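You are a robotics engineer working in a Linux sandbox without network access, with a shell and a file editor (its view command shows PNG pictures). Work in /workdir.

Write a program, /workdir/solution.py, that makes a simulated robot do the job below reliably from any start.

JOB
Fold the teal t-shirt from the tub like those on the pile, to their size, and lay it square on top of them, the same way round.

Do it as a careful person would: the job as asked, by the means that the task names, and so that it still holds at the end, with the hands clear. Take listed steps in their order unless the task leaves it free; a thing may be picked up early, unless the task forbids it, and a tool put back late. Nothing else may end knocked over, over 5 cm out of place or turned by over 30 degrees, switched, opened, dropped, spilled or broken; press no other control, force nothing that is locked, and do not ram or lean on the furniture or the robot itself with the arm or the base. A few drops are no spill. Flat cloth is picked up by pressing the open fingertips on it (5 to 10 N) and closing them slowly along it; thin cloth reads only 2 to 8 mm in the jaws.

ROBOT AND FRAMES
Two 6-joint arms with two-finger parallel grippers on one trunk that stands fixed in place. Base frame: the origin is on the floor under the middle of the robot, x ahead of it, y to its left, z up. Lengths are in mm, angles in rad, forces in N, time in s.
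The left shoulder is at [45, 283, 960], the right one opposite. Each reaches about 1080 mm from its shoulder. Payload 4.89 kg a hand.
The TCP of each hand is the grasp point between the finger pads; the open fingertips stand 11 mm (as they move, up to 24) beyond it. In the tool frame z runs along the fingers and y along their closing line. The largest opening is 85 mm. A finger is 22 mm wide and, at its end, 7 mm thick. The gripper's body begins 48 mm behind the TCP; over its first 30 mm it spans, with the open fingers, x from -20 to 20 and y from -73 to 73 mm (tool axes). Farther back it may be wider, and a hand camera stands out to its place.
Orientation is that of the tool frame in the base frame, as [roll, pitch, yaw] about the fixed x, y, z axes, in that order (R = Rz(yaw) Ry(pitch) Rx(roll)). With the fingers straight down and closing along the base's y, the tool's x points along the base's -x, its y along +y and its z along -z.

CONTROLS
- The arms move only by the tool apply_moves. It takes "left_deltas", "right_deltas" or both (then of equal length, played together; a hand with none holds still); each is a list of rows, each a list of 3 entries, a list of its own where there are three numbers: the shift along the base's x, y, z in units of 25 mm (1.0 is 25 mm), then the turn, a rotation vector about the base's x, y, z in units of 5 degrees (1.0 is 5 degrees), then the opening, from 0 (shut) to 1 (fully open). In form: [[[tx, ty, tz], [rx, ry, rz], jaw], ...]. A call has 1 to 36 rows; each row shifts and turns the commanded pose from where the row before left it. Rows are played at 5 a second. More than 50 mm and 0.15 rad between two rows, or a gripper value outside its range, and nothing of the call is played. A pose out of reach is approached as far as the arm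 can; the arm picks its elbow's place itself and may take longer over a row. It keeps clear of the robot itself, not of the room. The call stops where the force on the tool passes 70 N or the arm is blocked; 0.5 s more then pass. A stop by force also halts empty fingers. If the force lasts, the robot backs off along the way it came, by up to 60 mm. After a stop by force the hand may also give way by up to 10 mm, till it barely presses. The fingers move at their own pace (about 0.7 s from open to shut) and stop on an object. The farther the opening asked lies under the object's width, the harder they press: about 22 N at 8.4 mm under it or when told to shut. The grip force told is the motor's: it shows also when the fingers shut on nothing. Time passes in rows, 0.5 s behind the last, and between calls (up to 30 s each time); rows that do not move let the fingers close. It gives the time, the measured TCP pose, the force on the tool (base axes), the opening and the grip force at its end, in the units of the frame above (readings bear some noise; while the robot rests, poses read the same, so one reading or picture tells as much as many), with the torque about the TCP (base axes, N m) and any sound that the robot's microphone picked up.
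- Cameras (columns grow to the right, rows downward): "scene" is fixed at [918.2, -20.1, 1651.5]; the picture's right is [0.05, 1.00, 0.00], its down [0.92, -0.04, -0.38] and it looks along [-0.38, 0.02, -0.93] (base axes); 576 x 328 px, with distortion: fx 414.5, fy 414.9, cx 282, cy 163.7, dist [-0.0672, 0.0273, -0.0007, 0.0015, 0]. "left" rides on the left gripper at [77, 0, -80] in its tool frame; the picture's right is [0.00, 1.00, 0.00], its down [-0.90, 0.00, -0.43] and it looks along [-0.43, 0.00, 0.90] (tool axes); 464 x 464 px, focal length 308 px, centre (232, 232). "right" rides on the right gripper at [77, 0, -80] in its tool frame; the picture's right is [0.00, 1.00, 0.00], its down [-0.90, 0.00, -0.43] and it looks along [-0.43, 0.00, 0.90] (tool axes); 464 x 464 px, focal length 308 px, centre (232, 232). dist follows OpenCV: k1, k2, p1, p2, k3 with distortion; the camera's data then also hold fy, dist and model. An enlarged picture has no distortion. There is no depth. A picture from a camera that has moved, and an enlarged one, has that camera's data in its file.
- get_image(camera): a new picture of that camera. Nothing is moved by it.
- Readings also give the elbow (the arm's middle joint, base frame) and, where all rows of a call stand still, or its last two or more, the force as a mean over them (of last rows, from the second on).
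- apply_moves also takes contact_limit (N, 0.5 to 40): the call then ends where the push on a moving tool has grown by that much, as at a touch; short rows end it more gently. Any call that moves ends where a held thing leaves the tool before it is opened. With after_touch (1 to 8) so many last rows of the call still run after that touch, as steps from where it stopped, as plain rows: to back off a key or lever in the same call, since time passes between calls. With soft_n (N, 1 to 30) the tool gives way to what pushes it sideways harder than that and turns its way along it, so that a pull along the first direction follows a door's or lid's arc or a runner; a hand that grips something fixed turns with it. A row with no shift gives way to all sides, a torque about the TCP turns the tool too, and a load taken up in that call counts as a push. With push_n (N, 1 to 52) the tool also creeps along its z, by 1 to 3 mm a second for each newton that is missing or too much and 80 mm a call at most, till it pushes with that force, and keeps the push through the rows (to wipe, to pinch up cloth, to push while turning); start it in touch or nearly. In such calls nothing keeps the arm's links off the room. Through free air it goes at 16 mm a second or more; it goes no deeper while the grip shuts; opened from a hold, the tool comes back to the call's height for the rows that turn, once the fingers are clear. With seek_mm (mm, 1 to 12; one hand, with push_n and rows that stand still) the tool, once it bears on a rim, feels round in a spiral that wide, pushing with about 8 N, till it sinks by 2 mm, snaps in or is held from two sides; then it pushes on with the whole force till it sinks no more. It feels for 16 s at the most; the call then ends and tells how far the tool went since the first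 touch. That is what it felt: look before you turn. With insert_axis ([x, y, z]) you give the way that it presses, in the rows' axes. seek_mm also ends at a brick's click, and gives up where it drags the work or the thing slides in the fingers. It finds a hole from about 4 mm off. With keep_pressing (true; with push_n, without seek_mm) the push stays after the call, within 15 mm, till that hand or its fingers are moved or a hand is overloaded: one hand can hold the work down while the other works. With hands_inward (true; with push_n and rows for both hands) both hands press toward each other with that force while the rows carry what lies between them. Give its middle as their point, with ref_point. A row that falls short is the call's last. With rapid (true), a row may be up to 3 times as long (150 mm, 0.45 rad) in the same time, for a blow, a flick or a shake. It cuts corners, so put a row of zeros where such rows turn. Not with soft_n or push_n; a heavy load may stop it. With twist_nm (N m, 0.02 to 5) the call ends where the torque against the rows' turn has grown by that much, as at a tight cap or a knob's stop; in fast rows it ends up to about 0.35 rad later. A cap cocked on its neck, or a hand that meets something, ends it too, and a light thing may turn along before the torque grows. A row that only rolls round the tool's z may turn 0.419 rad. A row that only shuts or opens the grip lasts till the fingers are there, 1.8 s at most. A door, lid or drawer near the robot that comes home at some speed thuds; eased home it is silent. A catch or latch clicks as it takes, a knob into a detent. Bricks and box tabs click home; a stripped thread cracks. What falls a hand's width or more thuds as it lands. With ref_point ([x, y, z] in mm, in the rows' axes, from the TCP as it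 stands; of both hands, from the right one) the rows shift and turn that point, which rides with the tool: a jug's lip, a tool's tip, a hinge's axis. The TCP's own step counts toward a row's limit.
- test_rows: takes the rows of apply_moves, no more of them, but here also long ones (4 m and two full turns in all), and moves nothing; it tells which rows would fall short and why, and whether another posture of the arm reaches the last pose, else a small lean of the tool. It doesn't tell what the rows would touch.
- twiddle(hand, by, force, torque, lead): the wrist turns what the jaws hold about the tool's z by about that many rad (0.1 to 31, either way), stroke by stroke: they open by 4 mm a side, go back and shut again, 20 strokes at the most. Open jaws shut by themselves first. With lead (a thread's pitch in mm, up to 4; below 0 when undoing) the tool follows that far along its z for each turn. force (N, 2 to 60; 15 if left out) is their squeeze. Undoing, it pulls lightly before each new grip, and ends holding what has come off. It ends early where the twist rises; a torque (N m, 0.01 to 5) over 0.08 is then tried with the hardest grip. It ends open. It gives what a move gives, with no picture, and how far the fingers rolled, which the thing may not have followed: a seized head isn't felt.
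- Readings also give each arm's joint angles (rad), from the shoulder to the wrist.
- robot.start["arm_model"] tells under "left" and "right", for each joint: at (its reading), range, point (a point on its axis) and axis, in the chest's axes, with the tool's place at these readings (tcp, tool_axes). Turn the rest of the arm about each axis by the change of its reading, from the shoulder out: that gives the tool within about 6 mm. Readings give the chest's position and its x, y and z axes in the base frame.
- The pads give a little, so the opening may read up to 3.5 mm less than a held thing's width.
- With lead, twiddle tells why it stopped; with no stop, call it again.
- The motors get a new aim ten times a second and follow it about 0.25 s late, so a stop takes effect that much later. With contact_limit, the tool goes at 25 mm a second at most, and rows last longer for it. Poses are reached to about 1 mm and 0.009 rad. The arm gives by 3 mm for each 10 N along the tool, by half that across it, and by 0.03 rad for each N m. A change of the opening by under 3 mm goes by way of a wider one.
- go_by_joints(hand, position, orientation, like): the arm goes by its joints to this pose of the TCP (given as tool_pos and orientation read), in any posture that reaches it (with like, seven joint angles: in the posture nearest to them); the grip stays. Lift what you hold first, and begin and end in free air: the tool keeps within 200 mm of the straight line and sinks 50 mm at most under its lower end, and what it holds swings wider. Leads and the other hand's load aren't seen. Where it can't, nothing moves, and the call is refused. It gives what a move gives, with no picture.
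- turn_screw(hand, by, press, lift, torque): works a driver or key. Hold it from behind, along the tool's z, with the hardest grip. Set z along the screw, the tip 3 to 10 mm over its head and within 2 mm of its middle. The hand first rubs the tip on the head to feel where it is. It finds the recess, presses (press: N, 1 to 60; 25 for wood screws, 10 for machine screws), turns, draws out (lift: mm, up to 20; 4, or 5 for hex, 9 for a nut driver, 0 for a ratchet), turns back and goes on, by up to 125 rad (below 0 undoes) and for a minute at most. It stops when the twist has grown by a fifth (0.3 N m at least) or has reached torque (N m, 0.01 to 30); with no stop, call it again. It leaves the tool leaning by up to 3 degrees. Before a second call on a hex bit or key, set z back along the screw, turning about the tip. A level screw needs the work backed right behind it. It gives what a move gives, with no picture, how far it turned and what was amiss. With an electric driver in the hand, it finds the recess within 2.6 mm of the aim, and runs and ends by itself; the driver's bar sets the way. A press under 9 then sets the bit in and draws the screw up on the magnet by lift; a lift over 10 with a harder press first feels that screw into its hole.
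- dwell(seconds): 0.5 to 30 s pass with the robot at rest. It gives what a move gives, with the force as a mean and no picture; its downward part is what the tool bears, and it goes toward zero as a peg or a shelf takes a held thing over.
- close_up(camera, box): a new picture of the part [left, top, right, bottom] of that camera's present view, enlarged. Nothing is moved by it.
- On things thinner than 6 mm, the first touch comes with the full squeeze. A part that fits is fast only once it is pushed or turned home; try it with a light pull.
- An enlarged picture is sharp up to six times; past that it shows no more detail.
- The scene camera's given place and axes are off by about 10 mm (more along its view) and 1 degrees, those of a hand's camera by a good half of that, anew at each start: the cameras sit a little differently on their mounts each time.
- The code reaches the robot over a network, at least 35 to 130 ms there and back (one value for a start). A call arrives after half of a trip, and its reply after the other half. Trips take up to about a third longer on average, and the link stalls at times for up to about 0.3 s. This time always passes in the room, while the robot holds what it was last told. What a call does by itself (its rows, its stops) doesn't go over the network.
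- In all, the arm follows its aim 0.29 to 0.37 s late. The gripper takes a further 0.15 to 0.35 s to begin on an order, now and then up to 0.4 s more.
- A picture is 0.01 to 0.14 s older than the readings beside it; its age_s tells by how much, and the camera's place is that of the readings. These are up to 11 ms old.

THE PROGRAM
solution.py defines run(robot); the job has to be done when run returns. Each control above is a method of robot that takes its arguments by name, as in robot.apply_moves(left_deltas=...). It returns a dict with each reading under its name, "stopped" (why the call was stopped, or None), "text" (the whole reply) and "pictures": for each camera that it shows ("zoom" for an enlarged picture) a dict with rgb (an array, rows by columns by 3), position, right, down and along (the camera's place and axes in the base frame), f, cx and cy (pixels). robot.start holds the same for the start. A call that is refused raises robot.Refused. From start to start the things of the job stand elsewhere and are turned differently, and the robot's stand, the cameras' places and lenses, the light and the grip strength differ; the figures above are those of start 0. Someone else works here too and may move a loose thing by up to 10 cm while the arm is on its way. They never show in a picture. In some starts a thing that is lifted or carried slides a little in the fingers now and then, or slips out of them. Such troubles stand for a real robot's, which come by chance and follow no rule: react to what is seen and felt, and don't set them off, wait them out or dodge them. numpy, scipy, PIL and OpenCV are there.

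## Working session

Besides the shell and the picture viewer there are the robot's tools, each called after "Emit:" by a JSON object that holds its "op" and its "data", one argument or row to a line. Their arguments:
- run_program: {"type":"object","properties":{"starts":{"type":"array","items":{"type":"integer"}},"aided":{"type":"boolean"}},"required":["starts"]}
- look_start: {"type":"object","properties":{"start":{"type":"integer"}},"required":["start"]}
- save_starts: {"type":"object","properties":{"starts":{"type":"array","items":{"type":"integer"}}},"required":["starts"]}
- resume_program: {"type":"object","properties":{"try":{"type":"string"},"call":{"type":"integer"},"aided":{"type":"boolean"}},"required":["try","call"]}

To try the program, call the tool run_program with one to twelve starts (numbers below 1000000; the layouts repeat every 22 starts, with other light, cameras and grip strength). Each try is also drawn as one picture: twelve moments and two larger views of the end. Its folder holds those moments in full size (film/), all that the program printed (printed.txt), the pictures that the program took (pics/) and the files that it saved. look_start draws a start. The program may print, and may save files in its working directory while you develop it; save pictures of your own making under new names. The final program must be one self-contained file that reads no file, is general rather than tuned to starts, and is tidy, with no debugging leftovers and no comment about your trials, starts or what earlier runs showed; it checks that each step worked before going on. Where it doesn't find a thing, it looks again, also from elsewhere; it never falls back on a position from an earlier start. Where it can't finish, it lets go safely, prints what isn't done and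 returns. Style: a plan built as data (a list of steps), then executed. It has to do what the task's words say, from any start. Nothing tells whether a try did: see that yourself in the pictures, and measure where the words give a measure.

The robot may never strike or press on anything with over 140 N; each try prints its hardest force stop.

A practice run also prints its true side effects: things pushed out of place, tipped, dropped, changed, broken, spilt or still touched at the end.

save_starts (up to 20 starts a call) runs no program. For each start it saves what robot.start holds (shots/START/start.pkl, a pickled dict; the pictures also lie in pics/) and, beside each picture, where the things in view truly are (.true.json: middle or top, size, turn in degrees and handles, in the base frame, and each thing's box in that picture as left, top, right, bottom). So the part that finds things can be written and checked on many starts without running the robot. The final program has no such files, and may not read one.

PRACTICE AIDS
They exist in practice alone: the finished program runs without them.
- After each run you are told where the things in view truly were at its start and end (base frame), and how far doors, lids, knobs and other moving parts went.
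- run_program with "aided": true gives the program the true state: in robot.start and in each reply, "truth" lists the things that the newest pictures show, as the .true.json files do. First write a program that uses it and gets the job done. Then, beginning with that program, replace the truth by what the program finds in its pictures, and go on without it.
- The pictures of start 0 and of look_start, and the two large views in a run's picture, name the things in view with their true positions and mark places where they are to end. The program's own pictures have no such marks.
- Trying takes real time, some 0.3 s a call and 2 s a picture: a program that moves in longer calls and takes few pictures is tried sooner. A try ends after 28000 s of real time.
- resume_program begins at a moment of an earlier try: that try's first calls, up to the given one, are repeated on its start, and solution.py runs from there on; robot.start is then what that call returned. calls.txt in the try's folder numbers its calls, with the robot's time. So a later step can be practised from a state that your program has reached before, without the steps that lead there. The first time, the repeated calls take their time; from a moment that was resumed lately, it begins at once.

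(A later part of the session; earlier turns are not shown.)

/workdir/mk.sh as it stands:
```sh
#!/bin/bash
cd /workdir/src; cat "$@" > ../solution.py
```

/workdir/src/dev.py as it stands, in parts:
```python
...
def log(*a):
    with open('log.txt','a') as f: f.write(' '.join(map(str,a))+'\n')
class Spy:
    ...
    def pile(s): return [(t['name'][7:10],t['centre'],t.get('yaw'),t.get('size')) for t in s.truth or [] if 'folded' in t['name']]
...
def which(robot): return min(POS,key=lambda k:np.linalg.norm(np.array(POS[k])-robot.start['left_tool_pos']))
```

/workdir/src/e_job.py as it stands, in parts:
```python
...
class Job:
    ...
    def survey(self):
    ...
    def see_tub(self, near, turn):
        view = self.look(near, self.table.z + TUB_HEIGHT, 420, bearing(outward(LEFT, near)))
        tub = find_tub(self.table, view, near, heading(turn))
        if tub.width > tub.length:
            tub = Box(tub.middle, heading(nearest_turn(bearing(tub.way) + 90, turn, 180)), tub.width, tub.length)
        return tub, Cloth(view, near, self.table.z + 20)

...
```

View /workdir/pics/m.png

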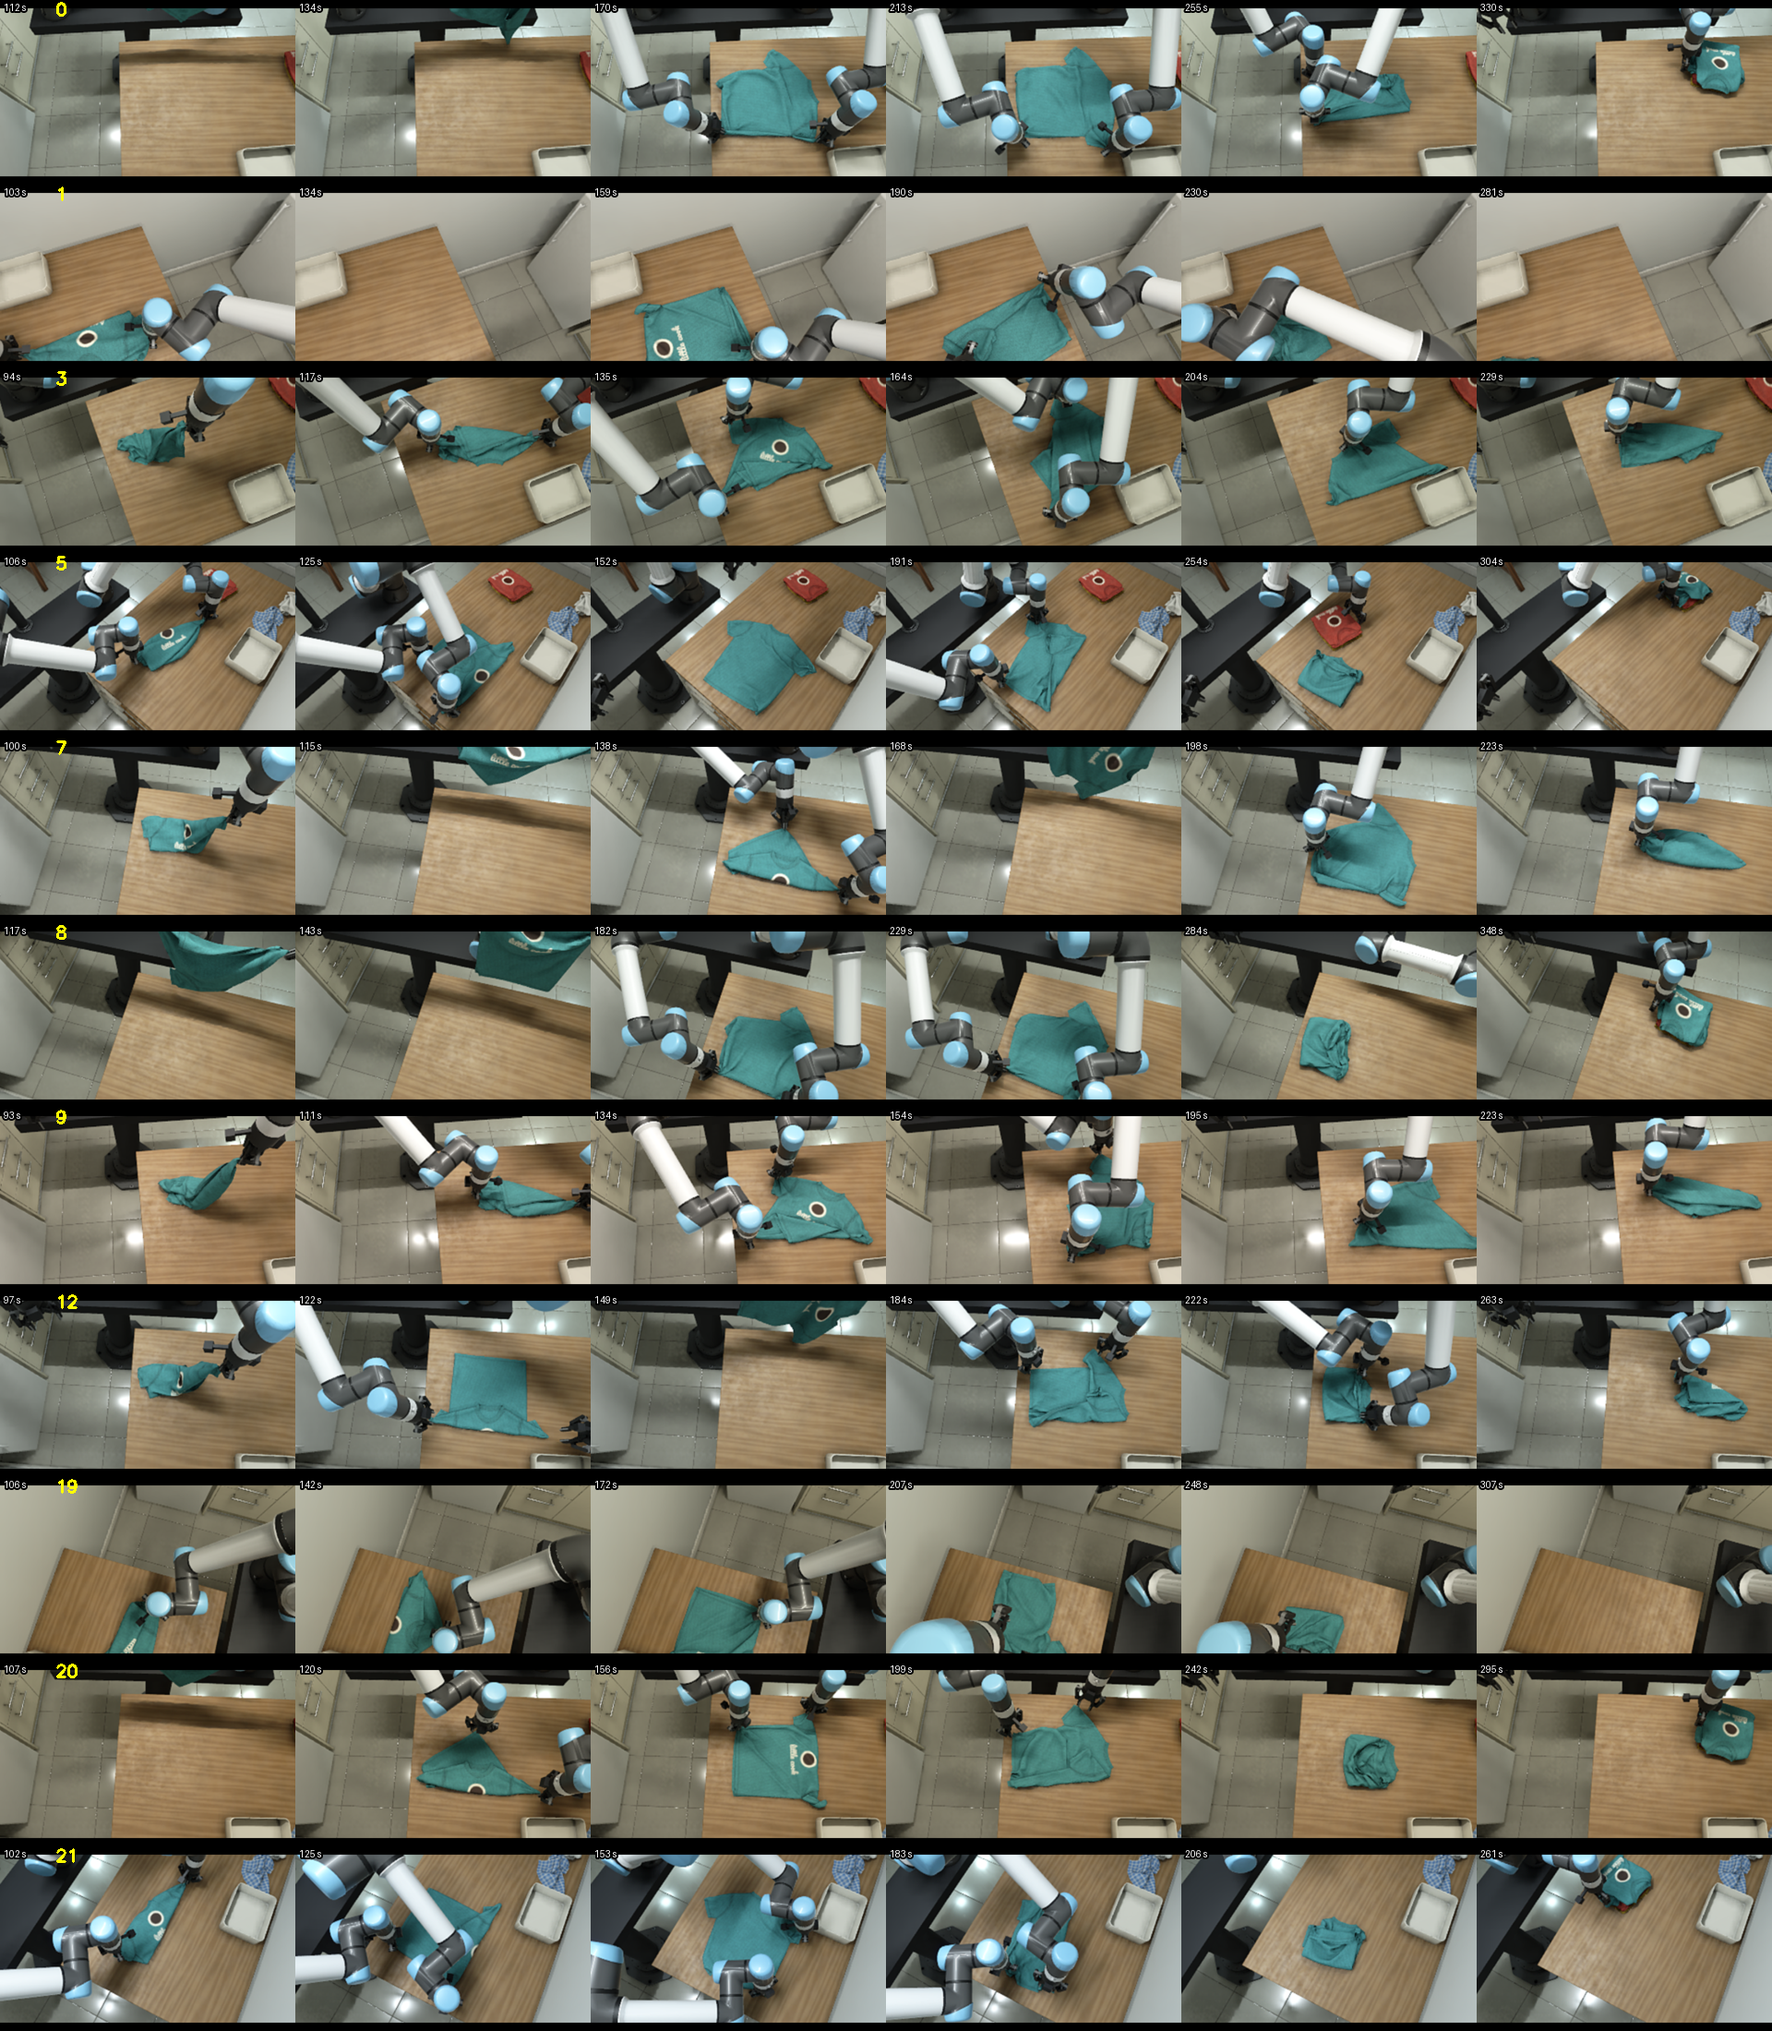

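```bash
cd /workdir; for k in 13 5 12 1 21; do echo == $k; sed -n '/STAGE fold the far/,/STAGE bring/p' runs/019_start$k/log.txt | cut -c1-250 | sed 's/real=[0-9]* //; s/F=[^ ]* //g; s/t=[0-9.]* //' | grep -v 'w=8[45]\|pic left\|n=3 l'; done; sed -n '/STAGE put the pile/,/STAGE put the tub/p' runs/019_start5/log.txt | cut -c1-200;  sed -n '/STAGE lay the shirt flat/,/STAGE fold/p' runs/019_start8/log.txt | cut -c1-200 | head -14
```

```text
== 13
STAGE fold the far side in t 149.4
#65 n=9 l=[900,321,817] w=42.7 r=[833,-4,822] w=43.1  ([[830,-20,742],[534,-42,742],[404,276,741],[903,320,764],[646,416,742]],769,0.91)
#67 n=7 push_n l=[900,327,768] w=3.9 r=[831,-5,765] w=4.1  ([[837,-14,743],[541,-44,742],[410,284,741],[900,327,759],[659,417,742]],767,0.89)
#68 n=13 l=[630,304,777] w=3.9 r=[758,-7,775] w=4.1  ([[774,-18,760],[541,-44,742],[410,284,741],[633,305,767],[655,419,742]],778,0.67)
#69 n=6 l=[599,301,891] w=34.1 r=[727,-11,891] w=34.2  ([[789,-16,748],[541,-43,742],[410,284,741],[599,310,769],[655,419,742]],778,0.68)
BODY fill 0.86 [651,-29] way 94.8 461x263 A 120 blunt [17, 2] stray [1, 2] slv [39, -6] print 0
STAGE fold the near side in t 170.6
#72 n=7 l=[458,325,815] w=42.7 r=[543,-34,818] w=42.7  ([[789,-16,748],[541,-43,742],[410,284,741],[599,310,769],[655,419,742]],778,0.68)
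#74 n=7 push_n l=[460,325,767] w=3.7 r=[542,-36,765] w=2.3  ([[791,-15,748],[541,-37,741],[418,305,741],[597,309,769],[649,417,742]],778,0.67)
#75 n=8 l=[595,334,777] w=3.7 r=[580,-29,776] w=2.3  ([[791,-15,748],[566,-35,756],[531,352,759],[599,310,764],[650,419,742]],775,0.57)
#76 n=6 l=[624,336,893] w=34.2 r=[609,-26,893] w=34.5  ([[792,-15,748],[551,-46,742],[529,347,762],[599,308,769],[650,419,742]],778,0.59)
BODY fill 0.82 [663,-33] way 95.2 464x246 A 106 blunt [9, 5] stray [1, 3] slv [-10, -10] print 0
BOX [643,191] way 96.3 448x235 out 16 extent [469. 250.]
STAGE fold the shirt in half t 190.6
#79 n=7 l=[761,-3,820] w=42.3 r=[569,-32,821] w=42.1  ([[792,-15,748],[551,-46,742],[529,347,762],[599,308,769],[650,419,742]],778,0.59)
#81 n=7 push_n l=[762,-2,769] w=8.9 r=[568,-30,767] w=4.6  ([[797,-12,756],[550,-42,743],[525,334,763],[597,287,769],[646,413,742]],778,0.59)
#82 n=19 l=[728,302,783] w=3.0 r=[532,282,785] w=4.1  ([[761,294,779],[522,263,765],[518,259,749],[595,223,762],[637,333,742]],792,0.31)
#83 n=7 l=[727,332,899] w=34.4 r=[526,308,900] w=34.1  ([[764,311,748],[519,303,764],[518,257,748],[595,221,763],[637,333,742]],787,0.33)
BOX [630,211] way 96.1 233x253 out 15 extent [253. 266.]
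STAGE bring the pile within reach t 213.2
== 5
STAGE fold the far side in t 152.4
#65 n=10 l=[827,485,817] w=42.8 r=[753,152,818] w=42.0  ([[755,136,744],[463,102,749],[337,439,746],[845,487,760],[577,571,742]],770,0.92)
#67 n=7 push_n l=[831,485,767] w=4.0 r=[752,160,767] w=3.9  ([[774,145,755],[473,100,750],[344,446,746],[848,499,763],[590,575,742]],767,0.89)
#68 n=14 l=[543,458,774] w=4.4 r=[694,146,774] w=3.9  ([[718,129,767],[473,100,750],[344,446,746],[566,463,771],[589,575,742]],779,0.67)
#69 n=6 l=[511,454,891] w=34.5 r=[665,142,889] w=34.0  ([[739,143,750],[473,100,750],[344,446,746],[494,460,763],[589,575,742]],774,0.67)
BODY fill 0.84 [596,120] way 96.2 472x267 A 119 blunt [16, 8] stray [1, 6] slv [47, -21] print 0
STAGE fold the near side in t 173.6
#72 n=13 l=[384,482,817] w=42.9 r=[486,112,817] w=42.7  ([[739,143,750],[473,100,750],[344,446,746],[494,460,763],[589,575,742]],774,0.67)
#74 n=7 push_n l=[390,479,767] w=3.0 r=[481,113,766] w=2.9  ([[740,143,750],[476,106,751],[350,466,743],[491,455,764],[580,574,742]],774,0.67)
#75 n=8 l=[499,495,776] w=3.0 r=[510,119,776] w=2.9  ([[740,143,750],[500,110,767],[444,492,753],[508,458,753],[581,575,742]],773,0.56)
#76 n=6 l=[529,501,894] w=34.1 r=[543,123,891] w=33.8  ([[740,143,750],[489,99,752],[438,488,743],[504,454,757],[582,575,742]],771,0.58)
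BODY fill 0.78 [608,120] way 98.4 475x246 A 103 blunt [4, 7] stray [2, 4] slv [3, -13] print 0
BOX [570,343] way 98.4 452x225 out 26 extent [478. 261.]
STAGE fold the shirt in half t 199.0
#79 n=11 l=[688,161,819] w=42.6 r=[512,123,821] w=42.6  ([[740,143,750],[489,99,752],[438,488,743],[504,454,757],[582,575,742]],771,0.58)
#81 n=7 push_n l=[689,158,769] w=4.0 r=[511,123,768] w=4.4  ([[719,136,759],[503,105,749],[438,488,743],[503,452,756],[582,575,742]],771,0.57)
#82 n=23 l=[669,303,786] w=4.0 r=[486,273,784] w=4.1  ([[689,275,781],[482,247,774],[464,246,745],[533,209,755],[617,334,742]],784,0.28)
#83 n=6 l=[664,334,899] w=34.1 r=[480,300,898] w=33.9  ([[707,286,780],[457,271,787],[463,244,743],[533,209,756],[618,334,742]],801,0.29)
BOX [582,221] way 96.2 208x245 out 19 extent [232. 270.]
STAGE bring the pile within reach t 222.7
== 12
STAGE fold the far side in t 158.9
#65 n=9 l=[840,565,818] w=42.7 r=[762,209,816] w=42.8  ([[764,204,742],[468,215,742],[345,512,749],[839,578,763],[584,656,742]],769,0.89)
#67 n=7 push_n l=[840,566,768] w=3.8 r=[761,207,766] w=3.6  ([[762,205,742],[469,215,742],[347,517,748],[843,570,756],[592,654,743]],767,0.87)
#68 n=12 l=[601,568,777] w=3.5 r=[691,218,774] w=3.6  ([[708,208,760],[469,215,742],[347,517,748],[608,569,764],[590,656,742]],781,0.69)
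#69 n=6 l=[570,567,892] w=33.5 r=[661,219,890] w=34.5  ([[728,239,748],[469,215,742],[347,517,748],[549,543,768],[589,656,742]],778,0.65)
BODY fill 0.84 [584,217] way 90.4 456x271 A 116 blunt [16, 12] stray [1, 14] slv [62, -35] print 0
STAGE fold the near side in t 180.2
#72 n=13 l=[394,550,817] w=43.0 r=[470,222,817] w=42.4  ([[728,239,748],[469,215,742],[347,517,748],[550,543,768],[589,656,742]],778,0.65)
#74 n=7 push_n l=[392,550,767] w=3.6 r=[471,223,766] w=2.6  ([[728,239,748],[467,218,741],[353,544,742],[547,541,768],[582,654,742]],778,0.64)
#75 n=9 l=[549,551,778] w=3.6 r=[490,226,776] w=2.4  ([[728,239,748],[473,217,757],[501,570,774],[559,548,748],[583,655,742]],793,0.55)
#76 n=6 l=[580,551,894] w=34.6 r=[520,227,892] w=34.5  ([[728,239,748],[466,211,742],[490,559,771],[563,549,764],[583,655,742]],784,0.58)
BODY fill 0.83 [584,214] way 91.4 458x272 A 104 blunt [14, 12] stray [1, 14] slv [-5, -34] print 0
BOX [571,432] way 91.5 434x241 out 30 extent [463. 282.]
STAGE fold the shirt in half t 206.8
#79 n=11 l=[676,231,817] w=42.5 r=[477,228,818] w=42.1  ([[728,239,748],[466,211,742],[490,559,771],[563,549,764],[583,655,742]],784,0.58)
#81 n=7 push_n l=[674,232,769] w=3.8 r=[478,225,767] w=3.9  ([[709,233,750],[473,212,741],[490,559,771],[563,549,764],[583,655,742]],784,0.56)
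#82 n=24 l=[672,393,784] w=3.7 r=[468,369,786] w=3.9  ([[686,363,764],[466,348,763],[496,337,763],[571,323,760],[596,426,742]],785,0.3)
#83 n=7 l=[672,424,901] w=33.5 r=[466,396,902] w=34.2  ([[707,384,776],[459,349,757],[497,334,764],[570,321,761],[596,426,742]],794,0.3)
BOX [579,313] way 89.9 218x254 out 18 extent [240. 276.]
PRINT Could not fold the shirt in half: the folded shirt has not the pile's size
STAGE shake the shirt out t 230.8
#90 n=12 l=[507,214,819] w=41.6  ([[707,385,776],[459,349,757],[497,334,764],[570,321,761],[596,426,742]],794,0.3)
#92 n=7 push_n l=[508,214,768] w=4.0  ([[705,382,777],[455,327,759],[494,319,764],[569,319,762],[596,425,742]],793,0.3)
#93 n=36 l=[512,308,1235] w=3.6  ([[490,276,899],[583,331,1046],[550,348,1062],[421,363,874],[556,266,956]],1226,0.12)
#94 n=16 l=[610,778,776] w=3.6  ([[592,461,768],[653,675,742],[607,682,741],[445,498,741],[622,531,742]],799,0.26)
#95 n=6 l=[610,778,892] w=33.6  ([[591,460,766],[653,675,742],[607,682,741],[445,498,741],[622,530,742]],797,0.26)
#98 n=9 l=[478,476,818] w=43.2  ([[591,460,766],[653,675,742],[607,682,741],[445,498,741],[622,530,742]],797,0.26)
#100 n=7 push_n l=[478,475,766] w=4.3  ([[591,461,766],[653,675,742],[607,682,741],[454,492,741],[622,530,742]],794,0.26)
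#101 n=36 l=[545,471,1080] w=3.8  ([[580,444,741],[505,271,742],[525,236,741],[568,464,1059],[564,457,816]],1069,0.2)
#102 n=11 l=[609,778,776] w=3.8  ([[603,492,742],[496,350,742],[509,311,741],[634,775,758],[606,536,769]],794,0.37)
#104 pic right
#105 n=13 r=[518,308,818] w=42.3  ([[603,493,742],[496,350,742],[509,311,741],[633,775,758],[606,537,769]],794,0.37)
#106 n=3 r=[518,308,774] w=42.3  ([[603,493,742],[496,350,742],[509,311,741],[633,775,758],[606,537,769]],794,0.37)
#107 n=7 push_n r=[518,309,766] w=4.2  ([[603,493,742],[498,354,742],[518,314,746],[633,775,758],[606,536,769]],794,0.36)
#108 n=14 l=[336,684,1164] w=3.8 r=[294,217,1159] w=3.8  ([[335,617,821],[303,292,815],[296,233,1147],[355,671,1152],[323,461,1019]],1169,0.17)
#109 n=6 contact_limit l=[339,724,1164] w=3.8 r=[292,176,1159] w=3.8  ([[326,615,847],[305,298,839],[293,192,1147],[362,703,1148],[315,460,1064]],1171,0.15)
#110 n=15 l=[744,711,776] w=3.8 r=[699,185,775] w=3.8  ([[434,656,742],[392,323,749],[700,198,760],[771,690,745],[634,466,742]],781,0.69)
#111 n=6 l=[743,711,892] w=34.1 r=[699,186,891] w=33.7  ([[437,657,742],[391,323,749],[701,203,758],[770,685,744],[633,463,742]],777,0.69)
STAGE lay the shirt flat t 310.3
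TIME LIMIT
== 1
STAGE fold the far side in t 176.1
#74 n=8 l=[795,289,818] w=42.8 r=[771,-86,819] w=43.2  ([[776,-99,745],[466,-111,742],[298,201,747],[790,297,763],[546,334,742]],769,0.91)
#76 n=7 push_n l=[796,288,766] w=3.1 r=[770,-85,766] w=3.6  ([[782,-94,751],[473,-112,742],[298,201,747],[802,295,759],[546,334,742]],776,0.89)
#77 n=12 l=[548,243,777] w=3.1 r=[692,-95,776] w=3.6  ([[710,-105,770],[473,-112,742],[298,201,747],[556,251,776],[545,334,742]],782,0.71)
#78 n=6 l=[518,238,892] w=34.4 r=[662,-100,892] w=34.3  ([[712,-109,759],[473,-112,742],[298,201,747],[499,215,763],[545,334,742]],770,0.72)
BODY fill 0.88 [588,-114] way 99.5 462x268 A 124 blunt [14, 17] stray [1, 4] slv [36, -11] print 1
STAGE fold the near side in t 191.9
#81 n=13 l=[368,241,820] w=42.5 r=[468,-113,818] w=42.5  ([[712,-109,759],[473,-112,742],[298,201,747],[499,215,763],[545,334,742]],770,0.72)
#83 n=7 push_n l=[367,242,766] w=3.8 r=[470,-114,766] w=4.8  ([[716,-108,761],[473,-110,746],[306,218,749],[498,214,762],[540,333,742]],771,0.7)
#84 n=9 l=[505,265,778] w=3.8 r=[535,-98,777] w=4.2  ([[715,-109,761],[525,-99,758],[428,248,752],[508,217,745],[541,333,742]],775,0.53)
#85 n=6 l=[534,271,894] w=33.8 r=[565,-93,893] w=34.2  ([[715,-109,761],[514,-102,743],[422,243,751],[506,216,748],[542,334,742]],778,0.54)
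BODY fill 0.70 [617,-112] way 100.6 469x217 A 96 blunt [19, 16] stray [5, 3] slv [23, -12] print 0
BOX [574,110] way 101.8 447x216 out 22 extent [487. 237.]
STAGE fold the shirt in half t 213.6
#88 n=8 l=[527,-92,819] w=43.2 r=[706,-91,818] w=42.4  ([[715,-109,761],[514,-102,743],[422,243,751],[506,216,748],[542,334,742]],778,0.54)
#90 n=7 push_n l=[527,-94,767] w=4.5 r=[708,-90,768] w=4.8  ([[719,-90,758],[513,-104,744],[424,233,750],[510,201,748],[547,323,742]],778,0.54)
#91 n=19 l=[467,173,782] w=4.2 r=[632,236,785] w=4.7  ([[646,235,780],[458,152,765],[435,185,750],[523,153,745],[562,273,742]],811,0.3)
#92 n=7 l=[460,202,898] w=34.1 r=[625,261,902] w=34.2  ([[637,269,770],[454,164,766],[435,188,749],[523,153,746],[562,273,742]],793,0.3)
BOX [563,148] way 101.6 238x224 out 18 extent [258. 238.]
STAGE bring the pile within reach t 232.6
== 21
STAGE fold the far side in t 145.6
#65 n=9 l=[901,393,818] w=43.2 r=[840,67,817] w=43.1  ([[836,48,742],[611,49,742],[403,346,752],[895,383,764],[647,478,742]],775,0.9)
#67 n=7 push_n l=[900,390,769] w=4.4 r=[839,72,769] w=4.7  ([[855,55,745],[611,48,742],[406,349,753],[901,392,760],[656,478,744]],768,0.86)
#68 n=12 l=[662,368,774] w=4.4 r=[797,62,774] w=3.6  ([[818,47,752],[611,48,742],[406,349,752],[665,368,766],[653,480,742]],779,0.69)
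#69 n=6 l=[632,364,891] w=34.3 r=[767,57,889] w=33.4  ([[824,59,742],[611,48,742],[406,349,752],[620,371,753],[653,480,742]],774,0.69)
BODY fill 0.85 [678,30] way 96.4 464x280 A 122 blunt [40, 14] stray [7, 6] slv [30, -13] print 0
STAGE fold the near side in t 161.3
#72 n=8 l=[475,396,818] w=43.1 r=[567,56,818] w=42.9  ([[824,59,742],[611,48,742],[406,349,752],[620,371,753],[653,480,742]],774,0.69)
#74 n=7 push_n l=[475,394,768] w=3.4 r=[570,55,767] w=3.0  ([[824,58,742],[599,56,741],[413,372,750],[617,367,753],[641,476,743]],773,0.68)
#75 n=8 l=[586,410,779] w=3.4 r=[600,63,776] w=3.0  ([[824,58,742],[612,58,741],[509,398,751],[618,368,753],[643,479,742]],773,0.57)
#76 n=6 l=[616,413,895] w=34.3 r=[630,67,892] w=33.6  ([[824,58,742],[628,54,742],[513,394,748],[617,368,752],[644,479,742]],776,0.58)
BODY fill 0.76 [696,27] way 98.9 472x250 A 104 blunt [46, 12] stray [8, 6] slv [8, -4] print 0
BOX [656,250] way 98.3 451x235 out 21 extent [477. 268.]
STAGE fold the shirt in half t 179.9
#79 n=10 l=[781,64,821] w=42.3 r=[584,61,819] w=42.8  ([[824,58,742],[628,54,742],[512,394,748],[617,368,752],[644,479,742]],776,0.58)
#81 n=7 push_n l=[780,69,769] w=6.6 r=[591,60,767] w=3.5  ([[805,61,741],[611,53,741],[512,393,748],[617,368,752],[644,479,742]],776,0.57)
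#82 n=20 l=[748,299,781] w=6.6 r=[558,242,784] w=3.5  ([[760,269,766],[573,208,762],[532,258,750],[641,240,746],[669,340,742]],785,0.29)
#83 n=7 l=[742,329,897] w=34.4 r=[551,271,901] w=34.3  ([[772,276,773],[574,207,770],[533,258,750],[641,239,746],[669,340,742]],800,0.29)
BOX [663,226] way 96.5 215x244 out 14 extent [233. 268.]
STAGE bring the pile within reach t 202.3
STAGE put the pile back t 279.7
#103 t=282.4 real=2296 n=8 l=[384,334,838] F=[0,0,0] w=85.3  ([[561,535,753],[468,346,764],[429,346,796],[468,439,804],[556,502,782]],826,0.31)
#104 t=286.4 real=2328 n=6 contact_limit l=[387,334,758] F=[0,0,0] w=85.3  ([[561,535,753],[468,346,764],[429,346,795],[468,439,804],[556,502,782]],826,0.31)
#105 t=304.4 real=2705 n=23 contact_limit l=[470,750,754] F=[0,1,0] w=85.3 stopped in row 19 (left hand): the force on the tool changed stopped in row 19 (left hand): the force on the tool changed by 
#106 t=306.4 real=2712 n=6 l=[463,715,905] F=[0,1,0] w=85.3  ([[629,950,749],[554,753,770],[517,769,794],[545,868,803],[628,938,783]],823,0.31)
#107 t=308.1 real=2713 n=5 l=[523,900,1127] F=[0,-1,0] w=85.3 r=[429,-205,1107] F=[-1,0,0] w=34.5  ([[629,950,749],[554,753,770],[517,769,794],[545,868,803],[628,938,783]],823,0.31)
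#108 pic left
BOX [499,884] way -12.4 219x242 out 12 extent [235. 258.]
TOP local [0. 9.] turn 0.5 red 1268 print 1236 [('red', [495.0, 870.0, 771.0], -99.0, [215.0, 244.0, 21.0]), ('yel', [504.0, 856.0, 750.0], -100.0, [215.0, 244.0, 21.0])] {'name': 'teal t-shirt', 'cen
PILE [499,884] way -12.4 226x202 [('red', [495.0, 870.0, 771.0], -99.0, [215.0, 244.0, 21.0]), ('yel', [504.0, 856.0, 750.0], -100.0, [215.0, 244.0, 21.0])]
PRINT Could not put the pile back: the pile is not back in its place
#109 t=309.8 real=2715 n=2 l=[523,901,1127] F=[0,0,0] w=85.3 r=[429,-205,1107] F=[1,0,1] w=42.4  ([[629,950,749],[554,753,770],[517,769,794],[545,868,803],[628,938,783]],823,0.31)
#110 t=310.9 real=2716 n=2 l=[523,901,1127] F=[0,0,0] w=85.3 r=[429,-205,1107] F=[0,0,-1] w=42.4  ([[629,950,749],[554,753,770],[517,769,794],[545,868,803],[628,938,783]],823,0.31)
STAGE put the pile back t 310.9
#111 t=312.8 real=2718 n=6 l=[467,745,842] F=[0,0,0] w=85.3  ([[629,950,749],[554,753,770],[517,769,794],[545,868,803],[628,938,783]],823,0.31)
#112 t=317.0 real=2734 n=6 contact_limit l=[470,747,755] F=[0,1,-1] w=85.3  ([[629,951,749],[555,752,771],[517,767,792],[545,868,802],[628,938,783]],823,0.31)
#113 t=322.0 real=2789 n=6 contact_limit l=[485,850,757] F=[-1,-3,3] w=85.3  ([[644,1051,747],[570,853,771],[532,869,792],[560,973,802],[642,1044,783]],822,0.31)
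#114 t=323.9 real=2796 n=6 l=[479,818,906] F=[0,0,0] w=85.3  ([[644,1051,747],[570,853,772],[532,869,792],[560,973,802],[642,1044,783]],822,0.31)
#115 t=325.6 real=2798 n=5 l=[531,973,1127] F=[0,-1,1] w=85.3 r=[432,-205,1107] F=[0,0,0] w=42.4  ([[644,1051,747],[570,853,772],[532,869,792],[560,973,802],[642,1044,783]],822,0.31)
#116 pic left
BOX [511,977] way -11.2 220x231 out 17 extent [235. 252.]
TOP local [-3. 33.] turn 1.1 red 1252 print 1170 [('red', [509.0, 970.0, 771.0], -98.0, [215.0, 244.0, 21.0]), ('yel', [518.0, 954.0, 750.0], -99.0, [215.0, 244.0, 21.0])] {'name': 'teal t-shirt', 'ce
PILE [511,977] way -11.2 226x202 [('red', [509.0, 970.0, 771.0], -98.0, [215.0, 244.0, 21.0]), ('yel', [518.0, 954.0, 750.0], -99.0, [215.0, 244.0, 21.0])]
STAGE put the tub back t 325.6
STAGE lay the shirt flat t 125.8
#54 t=128.5 real=1054 n=10 l=[517,430,1279] F=[0,-1,0] w=85.1 r=[430,-109,1109] F=[-1,0,1] w=33.9  ([[700,178,752],[528,417,749],[741,712,755],[412,363,744],[523,623,742]],776,0.65)
#55 pic left
BODY fill 0.81 [601,689] way -87.0 517x315 A 116 blunt [18, 99] stray [3, 12] slv [-60, 54] print 562
STAGE side False False
#56 t=131.2 real=1058 n=9 l=[750,696,818] F=[0,0,0] w=42.1 r=[419,387,818] F=[1,0,1] w=42.1  ([[700,178,752],[528,417,749],[741,712,755],[412,363,744],[523,623,742]],776,0.65)
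#57 t=132.5 real=1065 n=3 l=[750,697,772] F=[0,-1,0] w=42.1 r=[420,388,774] F=[-1,0,0] w=42.1  ([[700,178,752],[528,417,749],[745,716,753],[412,363,744],[523,623,742]],776,0.66)
#58 t=138.3 real=1129 n=7 push_n l=[751,698,768] F=[0,-1,6] w=4.4 r=[420,388,768] F=[2,-1,7] w=3.0  ([[701,176,752],[529,419,750],[762,711,752],[411,381,741],[517,618,742]],772,0.64)
#59 t=142.6 real=1188 n=18 l=[310,738,1235] F=[0,0,-1] w=4.4 r=[272,288,1232] F=[0,1,0] w=3.0  ([[281,365,866],[301,694,894],[308,736,1212],[277,307,1202],[274,523,1115]],1249,0.17)
#60 t=145.2 real=1222 n=6 contact_limit l=[313,777,1235] F=[-1,-4,-1] w=4.4 r=[269,248,1233] F=[1,3,0] w=3.0 stopped in row 6 (right hand): the force on the tool changed stopped in row 6 (right hand):
#61 t=149.8 real=1297 n=19 l=[783,745,774] F=[0,-1,0] w=3.8 r=[750,246,776] F=[1,0,1] w=3.0  ([[443,388,742],[499,713,742],[793,753,755],[753,257,741],[692,499,746]],778,0.67)
#62 t=152.3 real=1319 n=6 l=[783,745,890] F=[0,0,0] w=34.0 r=[750,246,891] F=[0,0,0] w=34.1  ([[443,388,742],[504,714,743],[779,748,754],[755,257,742],[690,496,746]],772,0.69)
#63 t=154.7 real=1322 n=8 l=[517,427,1277] F=[0,0,1] w=85.0 r=[430,-111,1109] F=[0,0,0] w=34.1  ([[443,388,742],[504,714,743],[779,748,754],[755,257,742],[690,496,746]],772,0.69)
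#64 pic left
```

```bash
cd /workdir; cat > src/x_look.py <<'E'

def run(robot):
    k=which(robot); robot=Spy(robot); j=Job(robot)
    try:
        j.survey(); j.see_tub(j.table.places['tub'],0); log('OK',j.table.z,j.table.low,j.table.high,j.pile.middle,j.pile_z,robot.pile())
    except Exception: log(traceback.format_exc())
E
./mk.sh a_arms.py b_sight.py c_table.py d_cloth.py e_job.py dev.py x_look.py
```

```text
(no output)
```

Emit:
{"op": "run_program", "data": {
  "starts": [0,7,9,19],
  "aided": true
}}

```text
start 0: the program ran to its end; ended at 28 s after 21 calls; force stops 0; side effects: none; picture: runs/020_start0/film.png
truly, at the start (base frame, mm): teal t-shirt middle [806.0, 35.0, 777.0], its own corners (two of the hem, then the upper outer ends) [[820.0, -47.0, 742.0], [780.0, 31.0, 741.0], [896.0, 85.0, 741.0], [750.0, -40.0, 742.0]], the middle of its top edge [847.0, 134.0, 742.0], 16% lying open; washing tub middle [479.0, 142.0, 775.0], turned 24.0 degrees
truly, at the end (base frame, mm): teal t-shirt middle [806.0, 35.0, 777.0], its own corners (two of the hem, then the upper outer ends) [[820.0, -47.0, 742.0], [780.0, 31.0, 741.0], [896.0, 85.0, 741.0], [750.0, -40.0, 742.0]], the middle of its top edge [847.0, 134.0, 742.0], 16% lying open; washing tub middle [479.0, 142.0, 775.0], turned 24.0 degrees

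start 7: the program ran to its end; ended at 31 s after 21 calls; force stops 0; side effects: none; picture: runs/020_start7/film.png
truly, at the start (base frame, mm): teal t-shirt middle [866.0, 281.0, 777.0], its own corners (two of the hem, then the upper outer ends) [[836.0, 204.0, 742.0], [842.0, 291.0, 741.0], [969.0, 276.0, 741.0], [779.0, 246.0, 742.0]], the middle of its top edge [952.0, 344.0, 742.0], 16% lying open; washing tub middle [527.0, 326.0, 775.0], turned -27.0 degrees
truly, at the end (base frame, mm): teal t-shirt middle [866.0, 281.0, 777.0], its own corners (two of the hem, then the upper outer ends) [[836.0, 204.0, 742.0], [842.0, 291.0, 741.0], [969.0, 276.0, 741.0], [779.0, 246.0, 742.0]], the middle of its top edge [952.0, 344.0, 742.0], 16% lying open; washing tub middle [527.0, 326.0, 775.0], turned -27.0 degrees

start 9: the program ran to its end; ended at 29 s after 21 calls; force stops 0; side effects: none; picture: runs/020_start9/film.png
truly, at the start (base frame, mm): teal t-shirt middle [869.0, 190.0, 777.0], its own corners (two of the hem, then the upper outer ends) [[890.0, 110.0, 741.0], [843.0, 184.0, 741.0], [954.0, 248.0, 741.0], [819.0, 110.0, 742.0]], the middle of its top edge [901.0, 292.0, 742.0], 16% lying open; washing tub middle [590.0, 314.0, 775.0], turned 17.0 degrees
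truly, at the end (base frame, mm): teal t-shirt middle [869.0, 190.0, 777.0], its own corners (two of the hem, then the upper outer ends) [[890.0, 110.0, 741.0], [843.0, 184.0, 741.0], [954.0, 248.0, 741.0], [819.0, 110.0, 742.0]], the middle of its top edge [901.0, 292.0, 742.0], 16% lying open; washing tub middle [590.0, 314.0, 775.0], turned 17.0 degrees

start 19: the program ran to its end; ended at 28 s after 21 calls; force stops 0; side effects: none; picture: runs/020_start19/film.png
truly, at the start (base frame, mm): teal t-shirt middle [737.0, -187.0, 777.0], its own corners (two of the hem, then the upper outer ends) [[734.0, -270.0, 741.0], [711.0, -185.0, 741.0], [835.0, -156.0, 741.0], [667.0, -250.0, 742.0]], the middle of its top edge [796.0, -98.0, 742.0], 16% lying open; washing tub middle [375.0, -73.0, 775.0], turned -36.0 degrees
truly, at the end (base frame, mm): teal t-shirt middle [737.0, -187.0, 777.0], its own corners (two of the hem, then the upper outer ends) [[734.0, -270.0, 741.0], [711.0, -185.0, 741.0], [835.0, -156.0, 741.0], [667.0, -250.0, 742.0]], the middle of its top edge [796.0, -98.0, 742.0], 16% lying open; washing tub middle [375.0, -73.0, 775.0], turned -36.0 degrees
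```

```bash
cd /workdir; ls; ls src runs | head -150; wc -l src/*; cat mk.sh; nproc; free -g
```

```text
dry.py
e1.py
e2.py
fake.py
films.py
guard_m.pkl
lib.py
lib2.py
log.txt
mk.sh
mont.py
pics
runs
sheet.py
shots
sol_011.py
solution.py
src
src_011
src_015
src_018
start0
t_cal.py
t_cls.py
t_guard.py
t_guard2.py
t_map.py
t_opt.py
tb.pkl
viz.py
runs:
004_start0
005_start0
005_start1
005_start10
005_start2
005_start3
005_start4
005_start5
005_start6
005_start7
005_start8
005_start9
006_start11
006_start12
006_start13
006_start14
006_start15
006_start16
006_start17
006_start18
006_start19
006_start20
006_start21
007_start0
008_start1
008_start17
008_start19
008_start2
008_start20
008_start3
008_start4
008_start6
009_start1
009_start12
009_start14
009_start15
009_start17
009_start18
009_start19
009_start2
009_start20
009_start3
009_start6
009_start8
010_start0
010_start1
010_start12
010_start13
010_start19
010_start20
010_start21
010_start3
010_start5
010_start7
010_start8
010_start9
011_start0
011_start1
011_start12
011_start13
011_start19
011_start20
011_start21
011_start3
011_start5
011_start7
011_start8
011_start9
012_start3
013_start1
014_start0
014_start1
014_start12
014_start13
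014_start19
014_start20
014_start21
014_start3
014_start5
014_start7
014_start8
014_start9
015_start0
015_start1
015_start12
015_start13
015_start19
015_start20
015_start21
015_start3
015_start5
015_start7
015_start8
015_start9
016_start1
016_start13
016_start19
016_start7
016_start8
017_start1
017_start13
017_start19
017_start21
017_start7
017_start8
018_start1
018_start12
018_start13
018_start19
018_start21
018_start3
018_start7
018_start8
019_start0
019_start1
019_start12
019_start13
019_start19
019_start20
019_start21
019_start3
019_start5
019_start7
019_start8
019_start9
020_start0
020_start19
020_start7
020_start9

src:
a_arms.py
b_sight.py
c_table.py
d_cloth.py
dev.py
e_job.py
f_plan.py
x_fold.py
x_guard.py
x_look.py
x_main.py
x_push.py
x_survey.py
x_unfold.py
  264 src/a_arms.py
  137 src/b_sight.py
  103 src/c_table.py
  113 src/d_cloth.py
   31 src/dev.py
  457 src/e_job.py
   50 src/f_plan.py
  113 src/x_fold.py
   20 src/x_guard.py
    6 src/x_look.py
   43 src/x_main.py
   13 src/x_push.py
   35 src/x_survey.py
   69 src/x_unfold.py
 1454 total
#!/bin/bash
cd /workdir/src; cat "$@" > ../solution.py
2
               total        used        free      shared  buff/cache   available
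Mem:               3           0           3           0           0           3
Swap:              0           0           0
```

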